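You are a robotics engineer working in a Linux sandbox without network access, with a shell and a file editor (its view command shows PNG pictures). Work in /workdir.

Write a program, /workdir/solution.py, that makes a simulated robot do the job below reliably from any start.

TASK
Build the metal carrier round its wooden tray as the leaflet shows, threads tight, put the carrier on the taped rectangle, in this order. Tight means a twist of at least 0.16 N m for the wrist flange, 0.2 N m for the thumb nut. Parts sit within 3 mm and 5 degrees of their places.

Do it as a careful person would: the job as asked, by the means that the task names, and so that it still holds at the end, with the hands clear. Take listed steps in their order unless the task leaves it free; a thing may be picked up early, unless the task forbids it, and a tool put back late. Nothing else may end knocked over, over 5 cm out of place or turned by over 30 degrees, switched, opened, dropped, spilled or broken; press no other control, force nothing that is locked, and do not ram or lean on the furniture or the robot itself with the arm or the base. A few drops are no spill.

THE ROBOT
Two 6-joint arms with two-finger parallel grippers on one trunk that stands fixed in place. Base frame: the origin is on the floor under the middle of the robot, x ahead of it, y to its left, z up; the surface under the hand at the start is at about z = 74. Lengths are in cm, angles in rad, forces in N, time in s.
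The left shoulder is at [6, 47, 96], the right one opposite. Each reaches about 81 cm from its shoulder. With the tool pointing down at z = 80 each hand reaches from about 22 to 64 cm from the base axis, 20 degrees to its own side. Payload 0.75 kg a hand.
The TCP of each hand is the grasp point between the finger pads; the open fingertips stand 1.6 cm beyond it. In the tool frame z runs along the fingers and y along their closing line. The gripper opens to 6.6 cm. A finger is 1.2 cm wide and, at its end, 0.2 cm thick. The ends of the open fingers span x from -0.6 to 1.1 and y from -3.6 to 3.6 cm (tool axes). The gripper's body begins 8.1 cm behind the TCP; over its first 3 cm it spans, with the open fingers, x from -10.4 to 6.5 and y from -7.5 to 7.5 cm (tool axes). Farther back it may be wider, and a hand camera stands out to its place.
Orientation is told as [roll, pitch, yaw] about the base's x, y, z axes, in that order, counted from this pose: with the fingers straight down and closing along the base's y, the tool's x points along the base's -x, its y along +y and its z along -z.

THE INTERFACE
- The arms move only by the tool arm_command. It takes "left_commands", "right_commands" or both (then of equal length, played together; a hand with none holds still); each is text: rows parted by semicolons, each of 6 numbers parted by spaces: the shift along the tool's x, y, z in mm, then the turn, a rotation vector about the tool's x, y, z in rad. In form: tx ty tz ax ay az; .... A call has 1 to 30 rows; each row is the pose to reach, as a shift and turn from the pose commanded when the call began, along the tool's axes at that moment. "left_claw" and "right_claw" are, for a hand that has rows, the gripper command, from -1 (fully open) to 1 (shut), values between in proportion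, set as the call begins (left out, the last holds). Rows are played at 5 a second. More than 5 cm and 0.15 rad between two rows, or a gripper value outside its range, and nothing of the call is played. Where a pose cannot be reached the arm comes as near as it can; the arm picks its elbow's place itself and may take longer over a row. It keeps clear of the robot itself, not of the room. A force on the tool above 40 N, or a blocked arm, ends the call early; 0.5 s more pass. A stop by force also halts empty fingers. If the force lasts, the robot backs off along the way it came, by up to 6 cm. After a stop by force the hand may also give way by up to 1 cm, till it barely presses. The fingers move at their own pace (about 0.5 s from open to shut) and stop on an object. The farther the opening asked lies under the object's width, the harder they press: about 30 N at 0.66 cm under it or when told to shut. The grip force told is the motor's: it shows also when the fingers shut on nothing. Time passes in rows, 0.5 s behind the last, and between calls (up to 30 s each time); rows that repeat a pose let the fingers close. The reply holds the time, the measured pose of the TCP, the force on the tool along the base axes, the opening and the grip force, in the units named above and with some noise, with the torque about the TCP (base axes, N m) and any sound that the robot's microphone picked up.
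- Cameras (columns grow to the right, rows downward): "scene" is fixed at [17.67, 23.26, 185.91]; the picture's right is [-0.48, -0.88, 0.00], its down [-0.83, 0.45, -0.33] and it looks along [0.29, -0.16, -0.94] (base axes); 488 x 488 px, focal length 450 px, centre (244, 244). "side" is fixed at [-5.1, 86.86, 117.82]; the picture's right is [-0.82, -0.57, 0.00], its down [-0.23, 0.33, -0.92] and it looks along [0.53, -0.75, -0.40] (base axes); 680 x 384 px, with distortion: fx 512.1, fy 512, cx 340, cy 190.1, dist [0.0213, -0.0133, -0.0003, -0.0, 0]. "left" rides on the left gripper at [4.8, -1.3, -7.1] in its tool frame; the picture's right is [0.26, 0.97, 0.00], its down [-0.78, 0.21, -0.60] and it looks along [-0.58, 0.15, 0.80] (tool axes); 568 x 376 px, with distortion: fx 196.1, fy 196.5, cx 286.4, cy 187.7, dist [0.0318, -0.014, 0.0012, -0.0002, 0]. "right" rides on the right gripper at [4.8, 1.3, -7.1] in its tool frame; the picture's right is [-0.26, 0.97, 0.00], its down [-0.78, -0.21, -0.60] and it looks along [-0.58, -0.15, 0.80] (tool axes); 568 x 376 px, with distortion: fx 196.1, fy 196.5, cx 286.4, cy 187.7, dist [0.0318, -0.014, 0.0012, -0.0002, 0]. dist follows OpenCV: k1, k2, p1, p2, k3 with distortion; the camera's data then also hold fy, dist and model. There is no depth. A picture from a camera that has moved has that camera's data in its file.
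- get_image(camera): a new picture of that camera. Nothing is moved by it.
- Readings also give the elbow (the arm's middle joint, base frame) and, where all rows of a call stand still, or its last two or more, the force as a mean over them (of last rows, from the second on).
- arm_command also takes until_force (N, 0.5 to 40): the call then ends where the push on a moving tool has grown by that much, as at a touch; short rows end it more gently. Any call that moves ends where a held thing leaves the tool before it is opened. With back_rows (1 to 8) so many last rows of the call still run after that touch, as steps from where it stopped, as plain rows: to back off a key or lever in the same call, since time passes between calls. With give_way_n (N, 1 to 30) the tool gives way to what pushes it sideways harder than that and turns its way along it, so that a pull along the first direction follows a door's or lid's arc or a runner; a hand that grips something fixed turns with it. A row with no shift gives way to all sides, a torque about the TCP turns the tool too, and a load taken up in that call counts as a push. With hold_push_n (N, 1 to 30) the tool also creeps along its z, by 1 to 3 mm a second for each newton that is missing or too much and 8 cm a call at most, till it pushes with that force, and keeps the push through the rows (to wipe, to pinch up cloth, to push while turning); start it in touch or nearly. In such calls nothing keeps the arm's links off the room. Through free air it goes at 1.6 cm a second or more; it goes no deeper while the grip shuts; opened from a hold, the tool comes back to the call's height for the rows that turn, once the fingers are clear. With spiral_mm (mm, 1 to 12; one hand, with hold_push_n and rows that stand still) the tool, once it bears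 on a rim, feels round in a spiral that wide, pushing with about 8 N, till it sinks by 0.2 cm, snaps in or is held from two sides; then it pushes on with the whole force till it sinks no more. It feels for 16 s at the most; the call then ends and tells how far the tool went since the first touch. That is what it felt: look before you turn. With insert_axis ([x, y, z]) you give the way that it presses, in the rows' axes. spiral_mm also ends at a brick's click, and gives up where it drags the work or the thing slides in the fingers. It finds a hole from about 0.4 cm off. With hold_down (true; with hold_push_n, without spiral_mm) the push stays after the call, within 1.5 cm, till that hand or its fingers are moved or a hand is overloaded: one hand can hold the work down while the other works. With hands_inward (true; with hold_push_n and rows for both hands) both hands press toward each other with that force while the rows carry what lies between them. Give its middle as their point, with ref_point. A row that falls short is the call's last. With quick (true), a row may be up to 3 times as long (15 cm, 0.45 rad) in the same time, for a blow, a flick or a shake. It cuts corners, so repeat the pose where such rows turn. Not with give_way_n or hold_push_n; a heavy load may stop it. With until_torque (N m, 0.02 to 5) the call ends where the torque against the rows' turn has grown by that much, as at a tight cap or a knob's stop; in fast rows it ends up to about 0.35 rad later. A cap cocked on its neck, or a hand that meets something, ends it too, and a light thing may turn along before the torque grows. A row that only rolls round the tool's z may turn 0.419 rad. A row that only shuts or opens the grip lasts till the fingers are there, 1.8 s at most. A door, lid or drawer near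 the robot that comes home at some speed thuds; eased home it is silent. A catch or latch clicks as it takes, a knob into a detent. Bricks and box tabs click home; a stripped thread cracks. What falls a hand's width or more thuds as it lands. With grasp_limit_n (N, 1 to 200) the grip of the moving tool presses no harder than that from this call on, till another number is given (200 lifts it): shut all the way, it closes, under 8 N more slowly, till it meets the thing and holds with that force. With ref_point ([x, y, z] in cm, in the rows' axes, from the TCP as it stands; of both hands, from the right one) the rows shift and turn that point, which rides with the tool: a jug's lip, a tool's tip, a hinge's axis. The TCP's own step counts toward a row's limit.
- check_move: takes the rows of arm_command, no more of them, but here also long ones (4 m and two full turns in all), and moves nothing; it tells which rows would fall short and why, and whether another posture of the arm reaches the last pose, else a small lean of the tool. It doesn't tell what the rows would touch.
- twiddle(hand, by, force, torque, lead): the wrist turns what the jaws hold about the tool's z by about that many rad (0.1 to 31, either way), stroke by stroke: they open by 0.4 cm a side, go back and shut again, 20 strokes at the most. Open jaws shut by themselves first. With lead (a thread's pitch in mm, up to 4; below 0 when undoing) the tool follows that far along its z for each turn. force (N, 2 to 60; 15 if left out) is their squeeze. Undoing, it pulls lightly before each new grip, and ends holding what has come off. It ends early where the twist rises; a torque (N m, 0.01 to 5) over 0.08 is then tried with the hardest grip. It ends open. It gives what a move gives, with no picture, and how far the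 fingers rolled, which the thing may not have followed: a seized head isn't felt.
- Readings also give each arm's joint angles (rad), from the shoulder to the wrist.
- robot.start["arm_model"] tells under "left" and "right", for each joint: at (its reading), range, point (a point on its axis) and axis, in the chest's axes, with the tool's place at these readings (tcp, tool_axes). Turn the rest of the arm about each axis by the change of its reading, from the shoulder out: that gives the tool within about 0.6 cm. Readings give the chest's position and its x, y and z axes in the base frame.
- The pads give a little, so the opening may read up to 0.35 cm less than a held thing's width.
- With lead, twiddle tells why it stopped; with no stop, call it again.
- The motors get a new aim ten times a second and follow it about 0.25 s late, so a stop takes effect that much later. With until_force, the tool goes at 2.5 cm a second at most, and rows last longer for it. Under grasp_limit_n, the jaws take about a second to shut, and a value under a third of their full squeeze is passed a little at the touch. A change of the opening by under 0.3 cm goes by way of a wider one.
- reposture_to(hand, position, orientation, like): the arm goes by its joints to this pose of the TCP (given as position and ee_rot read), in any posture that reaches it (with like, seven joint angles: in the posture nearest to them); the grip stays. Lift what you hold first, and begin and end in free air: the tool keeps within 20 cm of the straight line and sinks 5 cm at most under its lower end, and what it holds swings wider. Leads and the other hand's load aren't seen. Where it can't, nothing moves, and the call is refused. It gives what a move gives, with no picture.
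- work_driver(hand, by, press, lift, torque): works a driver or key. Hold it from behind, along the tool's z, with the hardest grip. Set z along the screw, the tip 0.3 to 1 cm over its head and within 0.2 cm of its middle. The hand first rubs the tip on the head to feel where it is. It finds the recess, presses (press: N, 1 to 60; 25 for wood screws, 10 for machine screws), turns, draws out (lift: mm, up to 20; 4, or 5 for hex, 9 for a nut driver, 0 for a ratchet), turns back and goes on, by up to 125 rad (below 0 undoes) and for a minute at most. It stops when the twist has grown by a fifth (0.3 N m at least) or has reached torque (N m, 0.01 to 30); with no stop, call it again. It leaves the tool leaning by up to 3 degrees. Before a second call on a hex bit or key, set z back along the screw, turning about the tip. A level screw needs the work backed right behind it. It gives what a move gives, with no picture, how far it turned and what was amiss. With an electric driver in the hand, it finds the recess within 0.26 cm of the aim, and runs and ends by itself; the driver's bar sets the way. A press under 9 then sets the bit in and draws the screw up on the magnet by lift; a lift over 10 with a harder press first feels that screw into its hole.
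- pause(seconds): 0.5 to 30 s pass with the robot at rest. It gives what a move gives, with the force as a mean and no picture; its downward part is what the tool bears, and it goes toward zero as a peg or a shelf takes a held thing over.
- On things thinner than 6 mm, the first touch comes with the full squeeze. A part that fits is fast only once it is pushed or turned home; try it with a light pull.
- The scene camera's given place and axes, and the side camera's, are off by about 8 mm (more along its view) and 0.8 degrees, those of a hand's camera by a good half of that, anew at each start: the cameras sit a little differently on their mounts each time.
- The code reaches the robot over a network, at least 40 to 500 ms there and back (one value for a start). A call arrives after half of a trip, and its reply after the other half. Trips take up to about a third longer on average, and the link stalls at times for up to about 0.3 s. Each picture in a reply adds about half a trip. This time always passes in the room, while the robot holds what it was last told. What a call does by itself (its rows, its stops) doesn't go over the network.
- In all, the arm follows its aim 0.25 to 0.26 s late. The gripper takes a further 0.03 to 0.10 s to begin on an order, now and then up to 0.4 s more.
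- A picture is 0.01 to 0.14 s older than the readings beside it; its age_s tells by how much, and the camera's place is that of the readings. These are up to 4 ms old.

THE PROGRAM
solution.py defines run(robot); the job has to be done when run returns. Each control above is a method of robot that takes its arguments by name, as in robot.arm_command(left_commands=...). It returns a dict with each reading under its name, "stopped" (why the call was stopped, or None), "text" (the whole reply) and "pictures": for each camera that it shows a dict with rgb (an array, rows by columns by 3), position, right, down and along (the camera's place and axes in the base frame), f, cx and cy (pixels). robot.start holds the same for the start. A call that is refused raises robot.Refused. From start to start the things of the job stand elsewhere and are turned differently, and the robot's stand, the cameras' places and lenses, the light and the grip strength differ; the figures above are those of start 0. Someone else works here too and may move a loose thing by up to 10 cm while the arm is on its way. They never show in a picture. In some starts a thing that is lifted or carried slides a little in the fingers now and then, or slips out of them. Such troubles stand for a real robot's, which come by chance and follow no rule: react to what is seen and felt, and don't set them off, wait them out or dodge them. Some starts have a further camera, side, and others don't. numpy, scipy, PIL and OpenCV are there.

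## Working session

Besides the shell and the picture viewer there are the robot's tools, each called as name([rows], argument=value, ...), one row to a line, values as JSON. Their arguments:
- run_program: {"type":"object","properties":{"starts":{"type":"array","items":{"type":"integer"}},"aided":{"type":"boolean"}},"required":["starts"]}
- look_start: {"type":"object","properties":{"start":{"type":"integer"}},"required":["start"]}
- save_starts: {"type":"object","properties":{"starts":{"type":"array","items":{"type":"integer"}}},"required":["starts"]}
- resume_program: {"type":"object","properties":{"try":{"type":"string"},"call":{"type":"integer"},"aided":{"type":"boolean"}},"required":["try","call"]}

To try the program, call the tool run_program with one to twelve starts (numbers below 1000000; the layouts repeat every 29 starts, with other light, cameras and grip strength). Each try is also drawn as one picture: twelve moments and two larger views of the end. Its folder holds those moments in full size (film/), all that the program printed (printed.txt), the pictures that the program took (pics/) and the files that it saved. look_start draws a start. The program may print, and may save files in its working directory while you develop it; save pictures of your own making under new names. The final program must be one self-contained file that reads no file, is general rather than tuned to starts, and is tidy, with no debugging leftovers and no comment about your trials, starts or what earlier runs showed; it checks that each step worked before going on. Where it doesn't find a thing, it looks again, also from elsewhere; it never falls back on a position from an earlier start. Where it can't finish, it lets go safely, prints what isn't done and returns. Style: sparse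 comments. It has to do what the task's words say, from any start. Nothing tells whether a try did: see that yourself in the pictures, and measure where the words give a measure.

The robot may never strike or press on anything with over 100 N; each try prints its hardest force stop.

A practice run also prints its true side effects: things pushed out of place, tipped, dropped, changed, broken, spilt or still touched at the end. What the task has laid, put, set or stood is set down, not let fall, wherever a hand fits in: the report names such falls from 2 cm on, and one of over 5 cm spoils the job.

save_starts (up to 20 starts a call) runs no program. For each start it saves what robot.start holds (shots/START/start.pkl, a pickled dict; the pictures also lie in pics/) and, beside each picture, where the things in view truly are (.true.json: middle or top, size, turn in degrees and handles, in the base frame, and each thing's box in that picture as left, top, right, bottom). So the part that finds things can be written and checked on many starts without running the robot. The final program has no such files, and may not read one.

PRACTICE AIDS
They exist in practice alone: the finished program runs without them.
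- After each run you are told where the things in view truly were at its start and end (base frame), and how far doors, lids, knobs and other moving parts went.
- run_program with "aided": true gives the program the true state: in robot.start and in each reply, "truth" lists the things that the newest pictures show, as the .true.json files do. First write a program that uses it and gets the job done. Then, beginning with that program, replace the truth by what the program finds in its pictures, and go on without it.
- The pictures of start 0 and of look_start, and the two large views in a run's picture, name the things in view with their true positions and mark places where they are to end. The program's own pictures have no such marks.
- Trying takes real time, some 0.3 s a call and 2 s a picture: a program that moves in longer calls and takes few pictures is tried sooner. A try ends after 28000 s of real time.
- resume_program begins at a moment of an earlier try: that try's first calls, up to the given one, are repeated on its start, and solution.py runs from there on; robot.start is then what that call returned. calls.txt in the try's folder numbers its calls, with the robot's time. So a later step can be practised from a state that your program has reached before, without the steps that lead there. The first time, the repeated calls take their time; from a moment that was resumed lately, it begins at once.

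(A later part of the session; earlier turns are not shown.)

```bash
cd /workdir; ls; wc -l src/*; for s in 101 104 107; do echo == $s; tail -n 15 runs/024_start$s/printed.txt | cut -c1-200; wc -l runs/024_start$s/calls.txt; done
```

```text
an1.py
an2.py
an3.py
an4.py
ba.py
build.py
cal1.py
cal2.py
cl.py
d1.py
dev.py
dry.py
dry_all.txt
dry_all_020.txt
dry_all_old.txt
dry_syn.txt
dry_syn2.txt
dry_syn_020.txt
dv
ed.py
fake.py
fall.py
fcal.py
final_024.py
gen.py
hh.pkl
hh.py
hh1.py
hh2.py
hh3.py
hh4.py
hh5.pkl
hh5.py
hh6.py
lay.py
lg.sh
mont.py
o1.txt
o2.txt
o6.txt
old
p1.py
p2.py
p3.py
p4.py
p_.py
pics
pm.py
q1.py
q10.py
q11.py
q12.py
q13.py
q14.py
q15.py
q16.py
q17.py
q18.py
q2.py
q3.py
q4.py
q5.py
q6.py
q7.pkl
q7.py
q8.py
q9.py
runs
shots
sl.py
slips.py
sn.py
solution.py
src
src_015
src_017
src_018
src_019
src_020
src_021
src_024
start0
t1.py
t10.py
t11.py
t12.py
t2.py
t3.py
t4.py
t5.py
t6.py
t7.py
t8.py
t9.py
tc.py
tr.py
tw.py
v
vw.py
x.py
   179 src/a_geom.py
   137 src/b_shape.py
   254 src/c_parts.py
   242 src/d_vision.py
   153 src/e_world.py
   241 src/f_arm.py
    91 src/g_plan.py
   538 src/h_bench.py
   322 src/i_hands.py
   206 src/j_carrier.py
   627 src/k_job.py
    13 src/l_run.py
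  3003 total
== 101
Not done: the couplers, the carrier onto the rectangle (there is no place to put the coupler down)
837 runs/024_start101/calls.txt
== 104
Not done: the flange, the couplers, the carrier onto the rectangle (the fingers do not get round the flange)
755 runs/024_start104/calls.txt
== 107
Not done: the cartridges, the side plates, the head, the thumb nuts, the flange, the couplers, the carrier onto the rectangle (the cartridge cannot be brought to its place)
152 runs/024_start107/calls.txt
```

```bash
cd /workdir; cat src/i_hands.py
```

```text
# ---------------------------------------------------------------- taking and putting

class Grips:
    """Ways to hold a thing: tool poses in its frame that bring a point of the pads to one of the given points.

    Shut with a skew on a flat thing, the pads bring it into line with them once it is free: that is held.
    """

    def __init__(self, points, yaws, leans, width, gape, above, pad, skews=(0,), askew=20.0, extra=0.0, press=0.0):
        k, yaw, lean, self.skew = grid(range(len(points)), yaws, np.radians(leans), np.radians(skews)).T
        points, canted = np.array(points, float)[k.astype(int)], Rz(yaw) @ Rx(self.skew)
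        points[:, 2] += np.maximum((TIP[2] - pad[2]) * (np.cos(lean) - 1) + 0.46 * np.abs(np.sin(lean)), 0)
        self.pose, self.held = (Pose(points - R @ pad, R) for R in (canted @ Ry(lean) @ DOWN, Rz(yaw) @ Ry(lean) @ DOWN))
        self.up, self.cost = canted[:, :, 2], extra + 2 * lean ** 2 + askew * np.abs(self.skew)
        self.width, self.gape, self.above, self.pad, self.press, self.tilt = width, gape, above, pad, press, 0.0

    def __getitem__(self, i):
        some = copy.copy(self)
        for name in ("pose", "held", "up", "cost", "skew"):
            setattr(some, name, getattr(self, name)[i])
        return some

    def over(self, pose, height):
        return pose @ self.pose.shifted(height * self.up)


LEANS, FAR = np.arange(-45, 46, 15), (15, 25, 35, 41, 45, 48, 51, -15, -30, -40, -48, -51, -53.5, -56)
HANDLES = Grips(grid((-HANDLE, HANDLE), (0, -2, 2), [HANDLE_Z]), ACROSS, LEANS[1:-1], 0.95, 3.0, 2.2, vec(0.3, 0, 0.3),
                np.outer(SIDES, (7, 18, 28, 37, 46, 55)).ravel(), 1.0)
HANDLES.cost += 0.5 * np.abs(HANDLES.pose(HANDLES.pad)[:, 1])
PLATES = Grips(grid([0], (-2.8, -1.9, 1.9, 2.8), [14.15]), ACROSS, LEANS, 0.38, 2.2, 2.1, vec(0.43, 0, 0.65),
               (0, -6, 6, -12, 12, -18, 18, -24, 24, -29, 29))
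PLATES.cost += np.abs(PLATES.pose(PLATES.pad)[:, 1]) * np.where(PLATES.skew, 1.5, 0.3)
GRIPS = {
    "carrier": HANDLES[HANDLES.up[:, 0] * HANDLES.pose.p[:, 0] > 0],
    "tray": Grips([(0, s * 8.745, 1.63) for s in SIDES], ENDS, LEANS, 0.35, 1.25, 1.4, vec(0.43, 0, 1.1)),
    "cartridge": Grips([(x, 0, -0.08) for x in (-0.8, -2, -3.2, 0.2)], ENDS, LEANS, 1.85, 2.9, 1.6, vec(0.43, 0, 1.3),
                       (0, -6, 6), 40.0, press=0.15),
    "plate": PLATES,
    "head": Grips([(0, 0, 2.0)], ENDS, LEANS, 3.55, 5.2, 3.2, vec(0.43, 0, 0.7)),
    "nut": Grips([(0, 0, 1.0)], ROUND, [0], 2.45, 3.8, 1.6, vec(0, 0, 0.85)),
    "flange": Grips([(0, 0, 3.1)], ROUND, [0], 4.1, 5.6, 2.1, vec(0, 0, 0.3)),
    "coupler": Grips([(0, 0, 1.8)], ROUND, [0], 1.45, 3.0, 2.5, vec(0.3, 0, 0.5)),
}
FETCHING = {
    "head": Grips([(0, 0, 4.0)], ROUND, FAR[:7], 0.55, 2.0, 1.5, vec(0.43, 0, 1.1), extra=8),
    "nut": Grips([(0, 0, 1.0)], ROUND, FAR, 2.45, 3.8, 1.6, vec(0.43, 0, 1.1)),
    "flange": Grips([(0, 0, 3.1)], ROUND, FAR, 4.1, 5.6, 1.9, vec(0.43, 0, 0.8)),
    "coupler": Grips([(0, 0, z) for z in (2.0, 2.6)], ROUND, FAR, 1.4, 3.0, 1.9, vec(0.43, 0, 0.9)),
}
IN_HAND = spread(0.12, 0.05, 0.12, 0.01, 0.025, 0.01)


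def tipping(thing, after):
    """Grips that take a fallen round part and turn it about their closing line to the tilt given."""
    plain, rest, then = GRIPS[thing.name], tipped(thing.upright, thing.tilt)[0], tipped(thing.upright, after)[0]
    ends, turns = grid(ENDS, (0, -0.5, 0.5) if thing.period else ROUND).T
    leans = np.r_[0, np.outer(SIDES, (15, 28, 36, 41, 45, 49, 54)).ravel()]
    grips, aligned = (Grips([rest(plain.pose[0](plain.pad))], yaws, leans, plain.width, plain.gape + 0.3, thing.radius,
                            vec(0.43, 0, 1.1)) for yaws in (ends + turns, ends))
    grips.held, grips.tilt = then @ rest.inv @ aligned.held, after
    grips.cost += 8 * bool(thing.period) * np.abs(turns).repeat(len(leans))
    balls = hand_balls("left", round(grips.gape - 0.35, 1))
    return grips[(grips.held.R[:, 2, 2] < -0.55) & (grips.held(balls[:, :3])[..., 2] > balls[:, 3]).all(1)]


def shifting(thing):
    """Grips for a round part that has rolled against something: by its ends, or the flange by its stem."""
    x, _, z = thing.shape.boxes[0, 1]
    if thing.name == "flange":
        grips = Grips([tipped(thing.upright, thing.tilt)[0](EZ)], ENDS, FAR, 2.15, 3.4, 3.2, vec(0.43, 0, 1.1))
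        grips = grips[grips.pose.R[:, 0, 2] > 0]
    else:
        grips = Grips([(0, 0, z)], ACROSS, (0, *FAR), 2 * x, 2 * x + 1.3, thing.radius, vec(0.43, 0, 1.1))
    grips.tilt = thing.tilt
    return grips


def kinds(thing):
    """The sets of grips for a thing, the most useful first."""
    if thing.tilt:
        turning = [tipping(thing, after) for after in (max(thing.tilt - PI / 2, 0.0), thing.tilt)]
        return turning + [shifting(thing)] * (thing.tilt < PI)
    return [kind[thing.name] for kind in (GRIPS, FETCHING) if thing.name in kind]


def variants(thing):
    """The turns about the upright that leave a thing as it is."""
    return Pose(R=Rz(np.arange(0, 2 * PI - 0.01, thing.period or PI / 12)))


class Hands(Bench):
    """Picks things up, sets them down, and passes them over the table from arm to arm."""

    def effort(self, arm, thing, poses, height):
        return np.maximum(arm.strain(poses, thing.weight), arm.strain(poses.shifted(height * EZ)))

    def passable(self, arm, room, poses, way, gap=-0.03):
        """Which tool poses the hand can come to from that far off."""
        free, way = np.ones(len(poses.p), bool), way + 0 * poses.p
        for share in (0, 0.4, 1):
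            free[free] = room(joints(arm.name, poses[free].shifted(share * way[free]))) > gap
        return free

    def yielding(self, thing):
        """What the fingers may brush as they come round a thing."""
        return self.cartridges if self.stray(thing) else [thing] * (thing is not self.carrier)

    def usable(self, arm, thing, grips, pose, gap=-0.03):
        """Those of the grips by which an arm can take a thing at that pose, the cheapest first."""
        grips, height, away = grips[:], grips.above + 1, pose.p - SHOULDER[arm.name]
        if not thing.period:
            grips.pose = Pose(R=Rz(wrap(np.arctan2(away[1], away[0]) - pose.yaw, PI / 12))) @ grips.pose
        grips.cost = grips.cost + self.effort(arm, thing, pose @ grips.pose, height)
        grips = grips[np.argsort(grips.cost)[:min(160, np.isfinite(grips.cost).sum())]]
        room = self.room(arm, *self.yielding(thing), width=grips.gape)
        grips = grips[self.passable(arm, room, pose @ grips.pose, height * grips.up @ pose.R.T, gap)]
        if self.stray(thing):
            grips.cost += 4 * ramp(self.room(arm, thing, width=grips.gape)(joints(arm.name, pose @ grips.pose)), 0, -1)
        if thing.name in FETCHING:
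            grips.cost += 2 * ramp(room(joints(arm.name, (pose @ grips.pose).shifted(7 * EZ))), 1.2, 0)
        return grips[np.argsort(grips.cost)]

    def landing(self, arm, thing, grips, targets, height, gape, gap=-0.03):
        """Cost, grip and target of the cheapest way to put a thing, held by one of the grips, at one of the targets."""
        k, g = grid(range(len(targets.p)), range(len(grips.cost))).T.astype(int)
        poses = targets[k] @ grips.held[g]
        cost = grips.cost[g] + self.effort(arm, thing, poses, height)
        order = np.argsort(cost)[:np.isfinite(cost).sum()]
        room = self.room(arm, thing, width=gape - 0.35)
        for some in np.split(order, range(24, len(order), 24)):
            for i in some[self.passable(arm, room, poses[some], height * EZ, gap)]:
                return cost[i], grips[g[i]], k[i]
        return np.inf, None, None

    def come_to(self, arm, thing, grip):
        """Brings the open fingers round a thing."""
        if self.stray(thing) and self.room(arm, thing, width=grip.gape)(joints(arm.name, thing.pose @ grip.pose)[None]) < -0.1:
            grip.gape = grip.width + 0.5
        if abs(arm.width - grip.gape) > 0.2:
            arm.jaws(grip.gape)
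        self.travel(arm, grip.over(thing.pose, grip.above + 1))
        for _ in range(3):
            self.measure([self.picture(arm)], thing)
            goal, over = (grip.over(thing.pose, height) for height in (0, grip.above))
            room = self.room(arm, thing, *self.yielding(thing), width=grip.gape)
            if not np.isfinite(arm.strain(goal)) or room(joints(arm.name, goal)[None]) < -0.3:
                raise Trouble(f"the {thing.name} has to be taken another way")
            near = norm((arm.pose.p - over.p)[:2]) < 0.5 + norm(grip.up[:2])
            arm.line(over, 0.8)
            if near:
                break
        arm.settle(over, within=0.15, height=0.4, tries=3)
        done = arm.line(goal, 0.6, free=False)
        if done and arm.pose.p[2] > goal.p[2] + 0.3:
            done = arm.line(goal.shifted(max(goal.p[2] - arm.pose.p[2], -0.7) * EZ), 0.3, free=False)
        if not done or arm.pose.p[2] > goal.p[2] + 0.45:
            raise Trouble(f"the fingers do not get round the {thing.name}")
        arm.settle(goal, within=0.11, height=0.12 + grip.press, tries=4)
        if grip.press:
            arm.line(arm.pose.shifted(-grip.press * (1 + (thing.play is ASTRAY)) * EZ), 0.3, free=False)
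            arm.rest()

    def grasp(self, arm, thing, grip):
        self.come_to(arm, thing, grip)
        gently = bool(grip.skew) and thing in self.plates
        shut = arm.jaws(0, 8 if gently else 5, grasp_limit_n=13 if gently else 200)
        if shut and arm.width > grip.width + 0.2:
            shut = arm.rest(4)
        under, over = min(0.35, 0.4 * grip.width), 0.3 + 2 * abs(grip.skew) * gently
        if not shut or arm.squeeze < 5 or not -under < arm.width - grip.width < over:
            if thing.base and thing.play is ASTRAY and abs(arm.width - grip.width) > 0.6 * grip.width:
                self.dismiss(thing)
            self.let_go(arm, grip.gape, grip.above + 1)
            raise Trouble(f"the fingers miss the {thing.name}")
        arm.grip = grip

    def take(self, arm, thing, grip, lift=3.8):
        self.grasp(arm, thing, grip)
        thing.origin = thing.pose
        rel = grip.held.inv if grip.skew else arm.pose.inv @ thing.pose @ grip.pose @ grip.held.inv
        rel = rel.shifted(-rel(grip.held(grip.pad))[1] * EY)
        swing = lever(rel.p - grip.pad)
        thing.ride(arm, rel, swing @ IN_HAND @ swing.T * (1 if thing.period or thing.tilt else 0.3))
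        thing.tip(grip.tilt)
        arm.bear(thing.weight)
        arm.rise(lift, 0.5)
        if grip.skew:
            arm.jaws(0, 4, grasp_limit_n=200)
        self.glance(arm)

    def glance(self, arm):
        """Sees how the hand holds a thing; where it does not show, the jaws' word is taken."""
        self.check_hold(arm)
        with contextlib.suppress(Unseen):
            self.measure([self.picture(arm)], self.holding(arm))

    def let_go(self, arm, opening, height, cramped=False):
        """Opens the fingers and draws them off. If they are wedged in a cramped place, they first come up a little."""
        arm.bear(0)
        arm.rest()
        shut = arm.width
        arm.jaws(opening, 4, grasp_limit_n=200)
        if cramped and arm.width < shut + 0.15:
            arm.jaws(0, 4)
            arm.rise(0.8, 0.4)
            arm.jaws(opening, 4)
        arm.rise(height, 0.6)

    def set_down(self, arm, target):
        thing = self.holding(arm)
        self.travel(arm, (target @ thing.rel.inv).shifted(2.8 * EZ))
        self.glance(arm)
        goal = target @ thing.rel.inv
        arm.line(goal.shifted(0.8 * EZ), 0.8)
        arm.line(goal.shifted(-0.25 * EZ), 0.35, free=False)
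        thing.stand(thing.pose)
        self.let_go(arm, arm.grip.gape, arm.grip.above + 1)
        self.measure([self.picture(arm)], thing)

    def free_spots(self, thing, keep_out=()):
        """Poses at which a thing would stand clear of the table's edge, of the other things and of these shapes."""
        lo, hi = self.table.min(0), self.table.max(0)
        at = grid(np.arange(lo[0], hi[0], 2.0), np.arange(lo[1], hi[1], 2.0), np.arange(0, thing.period or 0.1, PI / 12))
        at = at[np.min([norm(at[:, :2] - s[:2], axis=1) for s in SHOULDER.values()], 0) < 66]
        half, spots = thing.shape.boxes[0, 1, :2], flat(*at.T)
        r = min(*half, 2.5)
        feet = grid(*(np.linspace(-s, s, 1 + int(s)) for s in half - r), [1])
        spots = spots[self.inland(spots(feet)).min(1) > r + 1.5]
        boxes = boxes_of([(t.shape, t.pose) for t in self.placed(thing, *self.arms)] + list(keep_out))
        return spots[np.concatenate([box_gaps(boxes, spots[i:i + 300](feet), r) for i in range(0, len(spots.p), 300)]) > 2.3]

    def relay_plan(self, thing, taker, suits, keep_out=(), sets=None):
        """Arm, grip and target that bring a thing to a place that suits, or else nearer to the taker; and if it suits."""
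        choices = []
        for arm, kind in itertools.product(self.arms, sets or kinds(thing)):
            grips = self.usable(arm, thing, kind, thing.pose)
            if not thing.period:
                grips = grips[np.sort(np.unique(grips.held.R[:, 2].round(2), axis=0, return_index=True)[1])]
            choices += [(arm, grip) for grip in grips[:6]]
        with self.supposing():
            thing.tip(kind.tilt)
            return self.best_relay(thing, taker, suits, keep_out, choices)

    def best_relay(self, thing, taker, suits, keep_out, choices):
        spots, turns, grips = self.free_spots(thing, keep_out), variants(thing)[::1 if thing.period else 2], kinds(thing)[0]
        worth = np.min([g.cost + taker.strain(spots @ g.pose, thing.weight) for g in grips[::6 if thing.side else 1]], 0)
        worth = np.minimum(worth + 0.02 * norm(spots.p - thing.pose.p, axis=1), norm(spots.p - SHOULDER[taker.name], axis=1) / 3)
        plans = []
        for arm, grip in choices:
            near = np.flatnonzero(norm((spots.p - SHOULDER[arm.name])[:, :2], axis=1) < 73)
            near = near[np.argsort(worth[near])[:8000 if thing.tilt else 700]]
            cost = arm.strain(spots[near][:, None] @ turns @ grip.held, thing.weight).min(1)
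            cost = worth[near] + 0.4 * (grip.cost + cost)
            plans += [(c, i, arm, grip) for c, i in zip(cost, near) if c < np.inf]
        tried, nearer = [], []
        for _, i, arm, grip in sorted(plans, key=lambda plan: plan[0]):
            key = np.r_[spots.p[i, :2], 8 * spots[i].yaw, 9 * (arm is taker), 9 * grip.held.R[2]]
            if tried and norm(key - tried, axis=1).min() < 3.5:
                continue
            tried.append(key)
            k = self.landing(arm, thing, grip[None], spots[i] @ turns, 2.5, grip.gape)[2]
            if k is not None and suits(spots[i]):
                return (arm, grip, spots[i] @ turns[k]), True
            if k is not None and norm(spots.p[i] - thing.pose.p) > 6:
                nearer.append((arm, grip, spots[i] @ turns[k]))
            if len(tried) > (80 if nearer else 400):
                break
        return min(nearer, key=lambda plan: max(self.cheapest(thing, [taker], plan[2]), 3), default=None), False

    def cheapest(self, thing, arms, pose):
        """The cost of the cheapest grip by which one of the arms can take a thing at that pose."""
        return min(self.usable(arm, thing, kind, pose).cost.min(initial=np.inf) for arm in arms for kind in kinds(thing))

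    def graspable(self, thing):
        return any(self.cheapest(thing, [arm], thing.pose) < np.inf for arm in self.arms)

    def carry(self, thing, arm, grip, target):
        self.carrying = arm
        self.take(arm, thing, grip)
        self.set_down(arm, target)
        self.carrying = None

    def make_way(self, thing, taker, keep_out):
        """If another loose thing keeps both hands from this one, moves it."""
        def frees(pose):
            with self.supposing():
                other.stand(pose)
                return self.graspable(thing)

        for other in self.loose() * (not self.graspable(thing)):
            if other is not thing and frees(flat(999, 0)):
                plan, good = self.relay_plan(other, taker, frees, keep_out)
                if good:
                    return self.carry(other, *plan)

    def relay(self, thing, taker, suits=lambda pose: True, keep_out=()):
        """Tells whether the thing was moved."""
        self.make_way(thing, taker, keep_out)
        plan = self.relay_plan(thing, taker, suits, keep_out)[0]
        if plan:
            self.carry(thing, *plan)
        return bool(plan)

    def set_upright(self, thing, taker):
        """Stands a fallen round part up again, by a right angle at a time, and from another place if need be."""
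        def suits(pose):
            return self.usable(taker, thing, kinds(thing)[0], pose).cost.min(initial=9) < 6

        for _ in range(6):
            if not thing.tilt:
                return
            self.make_way(thing, taker, ())
            plan = next(filter(None, (self.relay_plan(thing, taker, suits, sets=[kind])[0] for kind in kinds(thing))), None)
            if not plan:
                break
            self.carry(thing, *plan)
            if not self.confirm(thing):
                raise Unseen(thing)
        raise Trouble(f"the {thing.name} has fallen over")
```

```bash
cd /workdir; sed -n 1,420p src/k_job.py
```

```text
# ---------------------------------------------------------------- the job

TOP = FRAME + 15.0
HOVER, STROKE, LEAD, WRIST_FRICTION = 0.7, 2.85, 0.1, 0.055
SEARCH = np.r_[[(0, 0, 0)] * 2, circle((0, 0, 0), 0.11, 5)[[0, 2, 4, 1, 3]], circle((0, 0, 0), 0.2, 5)[[0, 2, 4, 1, 3]]]
SEATED = spread(0.1, 0.1, 0.03, 0.002, 0.002, 0.01)


class Seat:
    """The place of a part on its base.

    The part first meets something at the height of the mouth and slides down to that of the floor, which is seen to
    within slack. Its points have to be brought within so much of their places, or else it is swayed by so much along x
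    and y. The other hand's camera watches from that try on. The fingers open to gape. A thread has to take that twist.
    """

    def __init__(self, base, at, mouth, points, within, gape, yaw=0.0, play=SEATED, floor=0.0, slack=0.3,
                 sway=(0.25, 0.25), watched=None, twist=0.0):
        self.base, self.rel, self.mouth, self.floor, self.slack = base, Pose(at, Rz(yaw)), mouth, floor, slack
        self.points, self.within, self.sway, self.gape = np.array(points, float), within, sway, gape
        self.play, self.watched, self.twist, self.thing = play, watched, twist, None

    @property
    def pose(self):
        return self.base.pose @ self.rel

    def nearest(self, thing, pose):
        """The seated pose that is nearest to a pose of the thing."""
        rel = self.pose.inv @ pose
        if thing.name == "cartridge":
            return self.pose @ Pose(R=Rx(np.arctan2(rel.R[2, 1], rel.R[2, 2])))
        return self.pose @ Pose(R=Rz(rel.yaw - (wrap(rel.yaw, thing.period) if thing.period else 0)))

    def miss(self, thing):
        """How a thing lies off the seat, in the seat's axes."""
        return both(self.pose.R.T) @ thing.pose.minus(self.nearest(thing, thing.pose))

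    def holds(self, thing):
        miss = self.miss(thing)
        return np.abs(miss[:2]).max() < 0.6 and -0.6 < miss[2] < self.floor + self.slack and norm(miss[3:]) < 0.065

    def adopt(self, thing, play):
        """Lets a thing ride on the base where it is, turned by its symmetry to match the seat."""
        thing.ride(self.base, self.base.pose.inv @ thing.pose @ self.nearest(thing, thing.pose).inv @ self.pose, play)


class Job(Mover):
    def __init__(self, robot):
        super().__init__(robot)
        self.builder, self.witness, self.post, self.undone = self.left, [], None, []
        carrier, head = self.carrier, self.head
        axis, ends, feet = [(0, 0, 0)], [(-6.8, 0, 0), (6.8, 0, 0)], [(0, -6, 0), (0, 6, 0)]
        self.tray_seat = Seat(carrier, (0, 0, FRAME), 2.2, oblong(7.3, 6, 0), 0.08, 1.2, sway=(0.5, 0.4), watched=0)
        self.grooves = [Seat(self.tray, (0, PITCH * (i - 2), 1.35), 1.85, ends, 0.09,
                             2.8 if i % 4 else 2.3, PI * i, IN_GROOVE, 0, 0.5, (0.4, 0.2), 1) for i in range(5)]
        self.slots = [Seat(carrier, (s * SLOT, 0, FRAME), 2.3, feet, 0.08, 1.4, sway=None,
                           play=spread(0.04, 0.08, 0.03, 0.003, 0.02, 0.005), watched=0) for s in SIDES]
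        self.head_seat = Seat(carrier, (0, 0, TOP), ROD_TOP - TOP, [(-ROD, 0, 0), (ROD, 0, 0)], 0.06, 5.2, sway=(0.4, 0.4),
                              play=spread(0.03, 0.03, 0.04, 0.01, 0.003, 0.003), watched=0)
        self.rods = [Seat(head, (s * ROD, 0, 0.78), ROD_TOP - TOP - 0.78, axis, 0.05, 3.3, floor=0.6, twist=0.2) for s in SIDES]
        self.stud = Seat(head, (0, 0, 3.26), 1.34, axis, 0.05, 5.2, floor=0.55, twist=0.16)
        self.nipples = [Seat(head, (s * NIPPLE, 0, 3.16), 1.14, axis, 0.05, 2.6, floor=0.45) for s in SIDES]
        self.seats = {"tray": [self.tray_seat], "cartridge": self.grooves, "plate": self.slots, "head": [self.head_seat],
                      "nut": self.rods, "flange": [self.stud], "coupler": self.nipples}
        self.nests = {"cartridge": [Seat(self.pad, t.home.p, 0.75, ends, 0.15, 2.8, yaw, IN_GROOVE, 0, 0.5)
                                    for t in self.cartridges for yaw in ENDS],
                      "plate": [Seat(self.rack, t.home.p, 1.8, feet, 0.08, 1.4, sway=None, watched=0) for t in self.plates]}
        self.nooks += [(name, s.base, s.rel.shifted(s.floor * EZ)) for name in self.seats for s in self.seats[name]]

    def prepare(self):
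        self.survey()
        for arm in self.arms:
            self.calibrate(arm, 6)
        for thing in self.missing():
            self.find(thing)
        self.builder = min(self.arms, key=lambda arm: norm(self.pad.pose.p - SHOULDER[arm.name]))
        for thing in self.loose():
            seen = any(s.mark is thing.mark and s.eye is not self.scene and s.share > 0.8 for s in self.sightings)
            if not seen and not self.confirm(thing):
                self.dismiss(thing)
                self.find(thing)
        self.find_tips()

    def find_tips(self):
        """Sees which way each cartridge points."""
        unsure = [t for t in self.cartridges if t.base is self.pad]
        for _ in range(5):
            view = self.look(self.pad.pose.p + EZ, 22, 30)
            if view and self.spot(view, self.pad):
                for thing in list(unsure):
                    play = turned(thing.play, self.pad.pose.R)
                    fits = [self.fit(view, thing, pose, 2 * play) for pose in thing.pose @ Pose(R=Rz(ENDS))]
                    worse, better = sorted(fits, key=lambda fit: fit.score)
                    if better.part > 0.6 and better.score > max(0.95, worse.score + 0.15):
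                        thing.ride(self.pad, thing.home @ Pose(R=Rz(ENDS[fits.index(better)])), thing.play)
                        unsure.remove(thing)
            if not unsure:
                return
        raise Trouble("the cartridges are not made out")

    def route_to(self, thing, seat, pose=None):
        """Cost and grip of the builder's cheapest way to take a thing straight to a seat."""
        grips = self.usable(self.builder, thing, GRIPS[thing.name], pose or thing.pose)
        grips = grips if thing.period else grips[:1]
        return self.landing(self.builder, thing, grips, seat.pose @ variants(thing), seat.mouth + 1.5, seat.gape)[:2]

    def pairing(self, things, seats):
        """The things in the order of the seats that they go to most easily."""
        costs = np.array([[min(self.route_to(t, seat)[0], 99 - 5 * i) for t in things] for i, seat in enumerate(seats)])
        return [things[i] for i in linear_sum_assignment(costs)[1]]

    def fair(self, thing, seat):
        """The cost below which a way to a seat is not worth bettering."""
        grips = GRIPS[thing.name] if thing.period else GRIPS[thing.name][:1]
        return max(6, 3 + self.landing(self.builder, thing, grips, seat.pose @ variants(thing), seat.mouth + 1.5, seat.gape)[0])

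    def handy(self, thing, seat):
        """A test of poses: whether the builder could easily take the thing from there to the seat."""
        fair = self.fair(thing, seat)
        return lambda pose: self.route_to(thing, seat, pose)[0] < fair

    def free_nests(self, thing):
        """The empty places of a thing's holder, those farthest from the side plates first."""
        others = [t.pose.p for t in self.placed(thing) if t.name == thing.name]
        nests = [nest for nest in self.nests.get(thing.name, ()) if all(norm(p - nest.pose.p) > 1.5 for p in others)]
        return sorted(nests, key=lambda nest: -norm(nest.pose.p - self.rack.pose.p))

    def regrip(self, thing, seat):
        """Puts a thing into that place of its holder from which it can be taken better; tells whether it could."""
        nests = [nest for nest in self.free_nests(thing) if self.route_to(thing, nest)[1]]
        for nest in [nest for nest in nests if self.route_to(thing, seat, nest.pose)[1]] + nests * self.stray(thing):
            self.take(self.builder, thing, self.route_to(thing, nest)[1])
            self.lodge(thing, nest)
            return True
        return False

    def fetch(self, things, seat):
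        """Gets one of the things into the builder's hand, held so that it can go to the seat."""
        in_the_way = [t for t in things if t.on(self.carrier) or self.stray(t) and self.graspable(t)]
        if in_the_way:
            things = in_the_way
        elif seat in self.grooves:
            things = self.pairing(things, [s for s in self.grooves if not s.thing])[:1]
        for _ in range(4):
            cost, grip, thing = min(((*self.route_to(t, seat), t) for t in things), key=lambda plan: plan[0])
            if cost < (1 + self.fair(thing, seat) if thing.name in FETCHING else np.inf):
                return self.take(self.builder, thing, grip)
            nearest = sorted(things, key=lambda t: norm(t.pose.p - seat.pose.p))
            if not any(self.relay(t, self.builder, self.handy(t, seat)) if t.name in FETCHING else self.regrip(t, seat)
                       for t in nearest):
                break
        if not grip:
            for thing in things:
                if thing.play is ASTRAY:
                    self.make_way(thing, self.builder, ())
                    self.dismiss(thing)
                elif self.post:
                    self.shift_carrier(self.post)
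            raise Trouble(f"the {things[0].name} cannot be brought to its place")
        self.take(self.builder, thing, grip)

    def target(self, arm, targets, height, gape):
        """That of the targets to which the hand gets what it holds best, or None."""
        thing, grip = self.holding(arm), copy.copy(arm.grip)
        grip.held = thing.rel.inv
        for gap in (-0.03, -0.45):
            k = self.landing(arm, thing, grip[None], targets, height, gape, gap)[2]
            if k is not None:
                return targets[k]
        return None

    def put_aside(self, arm, anyhow=False):
        """Puts what the hand holds back into its holder, or on the table near by."""
        thing = self.holding(arm)
        for nest in self.free_nests(thing) * (not anyhow):
            if self.target(arm, nest.pose @ variants(thing), nest.mouth + 1.5, nest.gape):
                return self.lodge(thing, nest)
        if anyhow or thing.name not in self.nests:
            spots = self.free_spots(thing).shifted(0.95 * (thing in self.cartridges) * EZ)
            spots = spots[np.argsort(norm(spots.p - thing.pose.p, axis=1))[:400]][:, None] @ variants(thing)
            target = self.target(arm, Pose(spots.p.reshape(-1, 3), spots.R.reshape(-1, 3, 3)), 2.5, arm.grip.gape)
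            if target:
                return self.set_down(arm, target)
        raise Trouble(f"there is no place to put the {thing.name} down")

    def way_in(self, arm, thing, seat, targets):
        """The best of these seated poses; a thing that cannot go to any of them as it is held is put aside."""
        target = self.target(arm, targets, seat.mouth + 1.5, seat.gape)
        if not target:
            self.put_aside(arm)
            raise Trouble(f"the {thing.name} has to be taken anew")
        return target

    def watch(self, arm, thing):
        """Brings the other hand's camera to where it sees what this hand's own tells least."""
        def rate(sights):
            in_line = np.maximum(0.5 - np.abs(unit(sights) @ arm.pose.R[:, 1]), 0)
            return 50 * (unit(sights)[:, 2] - 0.6) ** 2 + (25 if upright else 8) * in_line + 0.3 * norm(sights, axis=1)

        upright, other = thing in self.plates, self.other(arm)
        other.jaws(OPEN, 2)
        self.witness = [other] * bool(self.approach(thing.pose.p + 3 * upright * EZ, 22, 38, [other], 1.0, rate))

    def sight(self, arm, thing, seat):
        """The tool's pose with the thing seated, by what the cameras show of both."""
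        self.check_hold(arm)
        self.measure([self.picture(eye) for eye in self.witness + [arm]], thing, seat.base)
        return seat.nearest(thing, thing.pose) @ thing.rel.inv

    def align(self, arm, thing, seat):
        """Brings a thing near the mouth of its seat; gives the tool's pose with the thing seated."""
        for _ in range(4):
            goal = self.sight(arm, thing, seat)
            self.way_in(arm, thing, seat, seat.nearest(thing, thing.pose)[None])
            over, points = goal.shifted((seat.mouth + HOVER) * EZ), thing.rel(seat.points)
            miss = over(points) - arm.pose(points)
            if np.abs(miss).max() < 0.65:
                break
            if miss[:, 2].max() > 0.3:
                arm.rise(miss[:, 2].max() + 0.2)
            arm.line(over.shifted(0.2 * EZ), 0.6)
        return goal

    def feel(self, arm, thing, seat):
        """Sways a thing to and fro through its place under a light push."""
        t = np.linspace(0, 1, 31)[1:, None]
        bearing = PI * t + rng.uniform(0, PI)
        path = np.sin(6 * PI * t) * np.c_[np.cos(bearing), np.sin(bearing)]
        path = (path * seat.sway) @ seat.pose.R[:, :2].T
        down = thing.pose.p - arm.pose(-WRIST * EZ)
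        arm.press(3)
        arm.sway(np.cross(down, path) / (down @ down))

    def lower(self, arm, thing, seat, goal):
        """Goes down by short stages, feeling round where it is held up; tells whether it got to the floor."""
        def height():
            return (arm.pose @ thing.rel).p[2] - (goal @ thing.rel).p[2]

        patience = 2 if thing.period else 1
        overhang = max(goal(thing.rel.p)[2] - goal(TIP)[2] - 0.37, 0) * (thing in self.cartridges)
        for _ in range(16):
            before = height()
            arm.line(goal.shifted(max(before - 0.75, seat.floor - 0.3 + overhang) * EZ), 0.3, free=False)
            if arm.snapped or height() < seat.floor + seat.slack - 0.02 - 0.1 * (height() < before - 0.1):
                return True
            if height() > before - 0.2:
                if not patience:
                    return False
                patience -= 1
                if seat.sway:
                    self.feel(arm, thing, seat)
        return False

    def click(self, arm, seat):
        """Pushes a coupler on, harder each time; once it is heard to latch, the fingers open under a light push."""
        for force in (5, 8, 11):
            if not arm.snapped:
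                arm.press(force)
        if arm.snapped:
            arm.press(1)
            arm.play(arm.aim.shifted(np.zeros((4, 3))), seat.gape)
            if not arm.snapped:
                arm.jaws(0, 4)
        return arm.snapped

    def aim(self, arm, thing, seat, offset):
        """Holds a thing right over the mouth of its seat; gives the tool's pose with the thing seated."""
        for _ in range(1 + 2 * len(self.witness)):
            goal, points = self.align(arm, thing, seat).shifted(offset), thing.rel(seat.points)
            before = arm.pose(points)
            arm.settle(goal.shifted((seat.mouth - 0.1) * EZ), points, seat.within, 0.2, 10, HOVER, 0.015)
            if np.abs(arm.pose(points) - before).max() < 0.25:
                break
        return goal

    def insert(self, arm, thing, seat):
        """Dips a thing into the mouth of its seat, again and again round it if need be, and lowers it."""
        for i, offset in enumerate(SEARCH):
            if i == seat.watched:
                self.watch(arm, thing)
            arm.snapped = False
            goal = self.aim(arm, thing, seat, offset)
            arm.dip(goal.p[2] + seat.mouth - 0.6)
            if self.lower(arm, thing, seat, goal):
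                if seat in self.nipples:
                    if self.click(arm, seat):
                        return thing.put(seat.nearest(thing, thing.pose))
                else:
                    self.sight(arm, thing, seat)
                    if seat.holds(thing):
                        return
            arm.rise(goal.p[2] + seat.mouth + HOVER + 0.2 - arm.pose.p[2], 0.5)
        raise Trouble(f"the {thing.name} does not go into its place")

    def inspect(self, thing, seat):
        """Makes sure that a thing that has been let go sits right, looking from elsewhere if it does not seem to."""
        views = [self.picture(eye) for eye in self.witness + [self.builder]]
        for more in (True, True, False):
            try:
                self.measure(views, thing)
                if seat.holds(thing):
                    return
            except Unseen:
                if not more:
                    raise
            if more:
                thing.rel = thing.home
                views = list(filter(None, [self.look(thing.pose.p + EZ, 14 + thing.radius, 22 + thing.radius)])) or views
        raise Trouble(f"the {thing.name} does not sit right")

    def lodge(self, thing, seat):
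        """Puts the thing that the builder holds into a seat, and sees that it is there."""
        arm, self.witness = self.builder, []
        target = self.way_in(arm, thing, seat, seat.pose @ variants(thing))
        self.travel(arm, (target @ thing.rel.inv).shifted((seat.mouth + 2.3) * EZ))
        self.insert(arm, thing, seat)
        if thing in self.plates:
            arm.settle(seat.nearest(thing, thing.pose) @ thing.rel.inv, within=0.08, height=0.5, lean=0.03)
        seat.adopt(thing, 4 * SEATED + seat.play + spread(0, 0, 0.3 * seat.floor, 0, 0, 0))
        self.let_go(arm, seat.gape, arm.grip.above + 1, thing in self.cartridges)
        if seat in self.nipples and not arm.snapped:
            raise Trouble("the coupler has come unlatched")
        self.inspect(thing, seat)
        thing.home, thing.play = seat.rel.shifted(seat.floor * bool(seat.twist) * EZ), seat.play

    def install(self, things, seat):
        if self.holding(self.builder) not in things:
            moved = self.post and norm(self.post.minus(self.carrier.pose) * (1, 1, 0, 0, 0, 9)) > 4.5
            if moved and not any(t.play is ASTRAY and self.graspable(t) for t in things):
                self.move_in(self.post)
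            self.fetch(things, seat)
        thing = self.holding(self.builder)
        self.lodge(thing, seat)
        seat.thing = thing

    def poise(self, seat, spun, aside=0.0):
        """Brings the open fingers round a screwed part, with the wrist rolled so far and the part aside of its axis."""
        arm, thing, grips = self.builder, seat.thing, GRIPS[seat.thing.name][:]
        grips.gape, grips.pad, grips.pose = seat.gape, grips.pad + aside * EX, grips.pose @ Pose(-aside * EX)
        rolls = SIGN[arm.name] * (joints(arm.name, thing.pose @ grips.pose)[:, 5] - arm.x[5])
        grip = grips[np.argmin(np.abs(rolls - spun))]
        self.come_to(arm, thing, grip)
        return grip

    def unhand(self, seat, grip):
        """Lets go of a screwed part; twisting the flange may have turned the whole carrier."""
        self.let_go(self.builder, seat.gape, grip.above + 1)
        if seat is self.stud:
            self.carrier.stand(self.carrier.pose, 0.4, 0.2)
            self.confirm(self.carrier)

    def screw(self, seat, gap=-1.0, back=0.0):
        """Runs a part down its thread stroke by stroke, till that gap is left or it is snug, and turns it back so far."""
        arm, thing = self.builder, seat.thing
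        last, pace = (0.3, 0.21) if seat is self.stud else (0.15, 0.28)
        thing.play = seat.play + spread(0, 0, 0.1, 0, 0, 0)
        grip = self.poise(seat, 0.15 - STROKE)
        for _ in range(13):
            arm.jaws(0, 4)
            start, height = arm.spun, thing.home.p[2] - seat.rel.p[2]
            if abs(arm.width - grip.width) > 0.3:
                break
            angle = min(STROKE - start, 2 * PI * max(height - gap, 0) / LEAD)
            snug = not arm.roll(angle, 0.4 if height > last else pace, until_torque=0.12) or arm.twist > 0.19
            drop = LEAD * (arm.spun - start) / (2 * PI)
            thing.rel = thing.home = thing.home.shifted(-min(height, drop) * EZ)
            if snug and back:
                if arm.spun - back < -STROKE:
                    arm.jaws(seat.gape)
                    arm.roll(back)
                    arm.jaws(0, 4)
                arm.roll(-back)
            if snug or height - drop < gap + 0.02:
                return self.unhand(seat, grip)
            arm.jaws(seat.gape)
            arm.roll(-STROKE - arm.spun)
            with contextlib.suppress(Unseen):
                self.measure([self.picture(arm)], thing)
            arm.settle(Pose((thing.pose @ grip.pose).p, Rz(arm.pose.yaw + PI) @ DOWN), [grip.pad], 0.12, 0.2, 4, lean=0.025)
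        self.unhand(seat, grip)
        raise Trouble(f"the {thing.name} does not run down its thread")

    def wrench(self, seat):
        """Turns a snug part on by small steps, in the middle of the pads.

        Gives the twists that it took, and whether they are ample or all that the fingers can give.
        """
        arm, felt, narrowest, done = self.builder, [0.0], OPEN, False
        grip = self.poise(seat, -1.0, TIP[0])
        arm.jaws(0, 5)
        while len(felt) < 15 and abs(arm.width - grip.width) < 0.3 and not done:
            narrowest = min(narrowest, arm.width)
            arm.roll(0.1, 0.04, 4, TIP[0])
            felt.append(arm.twist - WRIST_FRICTION)
            done = min(felt[-2:]) > seat.twist + 0.1
            if arm.width > narrowest + 0.035 and max(felt) > 0.8 * seat.twist and not done:
                done = arm.roll(0.38, about=TIP[0])
                felt.append(arm.twist - WRIST_FRICTION)
        self.unhand(seat, grip)
        return felt, done

    def tighten(self, seat):
        felt, wanted = [0.0], seat.twist + 0.135
        for _ in range(10):
            twists, done = self.wrench(seat)
            felt += twists
            best, wanted = np.sort(felt)[-2:].mean(), wanted - 0.035 * done
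            if done and best > wanted:
                break
            if max(twists) < 0.08:
                self.screw(seat)
        self.witness, seat.floor, seat.thing.home = [], 0.05, seat.rel
        self.inspect(seat.thing, seat)
        if best < seat.twist:
            self.undone.append(f"a {seat.thing.name} took a twist of only {best:.2f} N m")

    def fasten(self, things, seats):
        """Screws parts on. None is tightened before all are down, as one nut alone would lever the head up."""
```

```bash
cd /workdir; sed -n 420,640p src/k_job.py; cat src/l_run.py
```

```text
        """Screws parts on. None is tightened before all are down, as one nut alone would lever the head up."""
        for seat in seats:
            self.fill(things, [seat])
            self.persist(self.screw, seat, -1.0 if seat is seats[-1] else 0.17, 0.9 * (seat is not seats[0]))
        for seat in seats[:-1]:
            self.persist(self.screw, seat)
        for seat in seats:
            self.persist(self.tighten, seat)

    def built(self, thing):
        return any(seat.thing is thing for seat in self.seats.get(thing.name, ()))

    def recover(self, trouble):
        """Frees the hands of what they do not hold, and finds again what has gone astray."""
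        for arm in self.arms:
            if arm not in self.parked:
                if not self.holding(arm) and arm.width < 1.2:
                    arm.jaws(1.4)
                if self.room(arm)(arm.angles[None]) < 0.5:
                    arm.rise(2.5)
        if isinstance(trouble, Unseen):
            thing, root = trouble.thing, trouble.thing.stack[0]
            thing.last = thing.pose.p
            if thing.base in self.arms:
                thing.play = 2 * thing.play
            elif root is self.tray or not self.confirm(root):
                root.lose()
            elif thing is not root and not self.built(thing) and not self.confirm(thing):
                thing.origin = thing.pose
                thing.lose()
        if self.carrying and self.holding(self.carrying):
            self.put_aside(self.carrying)
        self.carrying = None
        for thing in self.missing():
            self.find(thing)
        for thing in self.loose():
            self.set_upright(thing, self.builder)

    def persist(self, step, *args):
        trouble = None
        for tries_left in reversed(range(8)):
            try:
                if trouble:
                    self.recover(trouble)
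                return step(*args)
            except Trouble as new:
                trouble = new
                if not tries_left or isinstance(new, Lost):
                    raise

    def fill(self, things, seats):
        for seat in seats:
            if not seat.thing:
                self.persist(self.install, [t for t in things if not self.built(t)], seat)

    def loaded(self):
        """Tells whether each groove is seen to hold its cartridge the right way round; else that one is searched for."""
        doubts = dict.fromkeys(self.grooves, 0)
        for _ in range(6):
            view = doubts and self.look(self.tray.pose.p + EZ, 19, 26)
            for seat in list(doubts) if view and self.spot(view, self.tray) else ():
                fit = self.fit(view, seat.thing, seat.thing.pose, 2 * turned(IN_GROOVE, seat.pose.R))
                doubts[seat] += fit.part > 0.5 and unhidden(view, fit.rel(BULLET), fit.others).all()
                if self.shows_cartridge(view, fit, 0.1):
                    del doubts[seat]
        for seat in [seat for seat, count in doubts.items() if count > 2]:
            thing, seat.thing = seat.thing, None
            thing.lose()
            self.find(thing)
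            return False
        return True

    def load(self):
        for _ in range(4):
            self.fill(self.cartridges, self.grooves)
            if self.persist(self.loaded):
                return
        raise Trouble("the tray is not seen to hold all cartridges")

    def place_for_tray(self):
        arm, seat = self.builder, self.tray_seat

        def cost(spots):
            grips = self.usable(arm, self.tray, GRIPS["tray"], self.tray.pose)
            seats = spots[:, None] @ seat.rel @ variants(self.tray)
            return np.min([g.cost + arm.strain(seats @ g.held).min(1) for g in grips] + [np.full(len(spots.p), 99)], 0)

        if self.route_to(self.tray, seat)[0] > 8:
            self.shift_carrier(self.station(cost, lambda ease: self.route_to(self.tray, seat)[0] < 6 + 8 * ease))

    def turn_rack(self):
        """Turns the rack a little if its nearer plate cannot be taken squarely. Taken askew, it jams and lifts the rack."""
        arm, rack = self.builder, self.rack
        rack.origin = rack.origin or rack.pose
        plate = min(self.plates, key=lambda t: arm.radius(t.pose))
        grips, targets = self.usable(arm, plate, PLATES, plate.pose), rack.origin @ plate.home @ Pose(R=Rz(0.33 * vec(*SIDES)))
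        _, grip, k = self.landing(arm, plate, grips, targets, grips.above + 1, grips.gape)
        if grip and grips.skew[0]:
            goal = targets[k] @ plate.home.inv
            for thing in self.touched([(rack.shape, goal)]):
                self.relay(thing, arm, keep_out=[(rack.shape, goal)])
            self.grasp(arm, plate, grip)
            arm.line(targets[k] @ grip.held, 0.4, free=False)
            arm.jaws(0, 4, grasp_limit_n=200)
            rack.stand(goal, 0.5, 0.08)
            self.let_go(arm, grip.gape, grip.above + 1)
            if not self.confirm(rack):
                raise Unseen(rack)

    def gather(self, station):
        """Fetches early the parts that the carrier, built at that place, would cut off."""
        @contextlib.contextmanager
        def finished():
            names = list(self.seats)
            earlier = [zip([t for t in self.things if t.name == name], self.seats[name])
                       for name in names[names.index("plate"):names.index(thing.name)]]
            with self.supposing(*itertools.chain(*earlier)):
                for other in self.loose():
                    if other is not thing:
                        other.lose()
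                self.carrier.stand(station)
                yield self.seats[thing.name]

        def handy(pose):
            with finished() as seats:
                return all(self.handy(thing, seat)(pose) for seat in seats)

        def toll(plan):
            return plan[1].cost + self.cheapest(thing, [self.builder], plan[2]) if plan else np.inf

        def later():
            twins = [t for t in self.things if t.name == thing.name and t is not thing]
            with finished() as seats, self.supposing(*zip(twins, seats)):
                plan, good = self.relay_plan(thing, self.builder, self.handy(thing, seats[-1]))
                return toll(plan), good

        swept = self.swept(self.course(station, 12) or station[None])
        for thing in self.loose():
            for _ in range(3):
                toll_later, good_later = (0, True) if handy(thing.pose) else later()
                if good_later and toll_later < 6:
                    break
                if toll_later == np.inf:
                    self.make_way(thing, self.builder, swept)
                plan, good = self.relay_plan(thing, self.builder, handy, swept)
                if not good:
                    plan, good = self.relay_plan(thing, self.builder, handy)
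                if not plan or toll(plan) > toll_later - 4 and (good_later or not good):
                    break
                self.carry(thing, *plan)

    def place_for_building(self):
        def cost(spots):
            wrists = spots(vec((-ROD, 0, TOP + 5 + WRIST), (ROD, 0, TOP + 5 + WRIST), (0, 0, TOP + 9 + WRIST)))
            reach = norm(wrists - SHOULDER[self.builder.name], axis=2)
            askew = 2 * np.abs(wrap(spots.yaw - self.tape.pose.yaw, PI))
            return np.where(reach.max(1) < 58, ((np.maximum(reach - 51, 0) / 2.5) ** 2).sum(1) + askew, np.inf)

        def suits(ease):
            if not all(any(self.route_to(t, seat)[1] for t in self.cartridges) for seat in self.grooves):
                return False
            with self.supposing():
                for seat in self.slots:
                    cost, plate = min(((self.route_to(t, seat)[0], t) for t in self.plates if t.on(self.rack)),
                                      key=lambda plan: plan[0])
                    plate.ride(seat.base, seat.rel, seat.play)
                    if cost == np.inf:
                        return False
            here = self.carrier.pose @ Pose(R=Rz(vec(0, -0.2, 0.06) * (ease < 0.8)))
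            with self.supposing(*zip(self.plates, self.slots), (self.head, self.head_seat)):
                for pose in here:
                    self.carrier.stand(pose)
                    if not self.towing(glide(pose, pose.shifted(8 * unit(self.tape.pose.p - pose.p)))):
                        return False
            return True

        self.move_in(self.station(cost, suits))

    def move_in(self, station):
        self.gather(station)
        self.shift_carrier(station)
        self.post = self.carrier.pose
        self.gather(self.post)

    def withdraw(self):
        """Puts down what the hands still hold, and takes them clear."""
        for arm in self.arms:
            for anyhow in (False, True):
                with contextlib.suppress(Trouble, self.robot.Refused):
                    if self.holding(arm):
                        self.put_aside(arm, anyhow)
        for arm in self.arms:
            with contextlib.suppress(Trouble, self.robot.Refused):
                self.park(arm)

    def steps(self):
        return [("finding the parts", self.prepare),
                ("room for the tray", lambda: self.persist(self.place_for_tray)),
                ("the tray", lambda: self.fill([self.tray], [self.tray_seat])),
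                ("room at the rack", lambda: self.persist(self.turn_rack)),
                ("room for building", lambda: self.persist(self.place_for_building)),
                ("the cartridges", self.load),
                ("the side plates", lambda: self.fill(self.plates, self.slots)),
                ("the head", lambda: self.fill([self.head], [self.head_seat])),
                ("the thumb nuts", lambda: self.fasten(self.nuts, self.rods)),
                ("the flange", lambda: self.fasten([self.flange], [self.stud])),
                ("the couplers", lambda: self.fill(self.couplers, self.nipples)),
                ("the carrier onto the rectangle", lambda: self.persist(self.deliver))]


def run(robot):
    job = Job(robot)
    steps = job.steps()
    for i, (_, step) in enumerate(steps):
        try:
            step()
        except (Trouble, robot.Refused) as trouble:
            job.undone += [f"{', '.join(name for name, _ in steps[i:])} ({trouble})"]
            break
    job.withdraw()
    print("Not done: " + "; ".join(job.undone) if job.undone else "The carrier is built and stands on the rectangle.")
```

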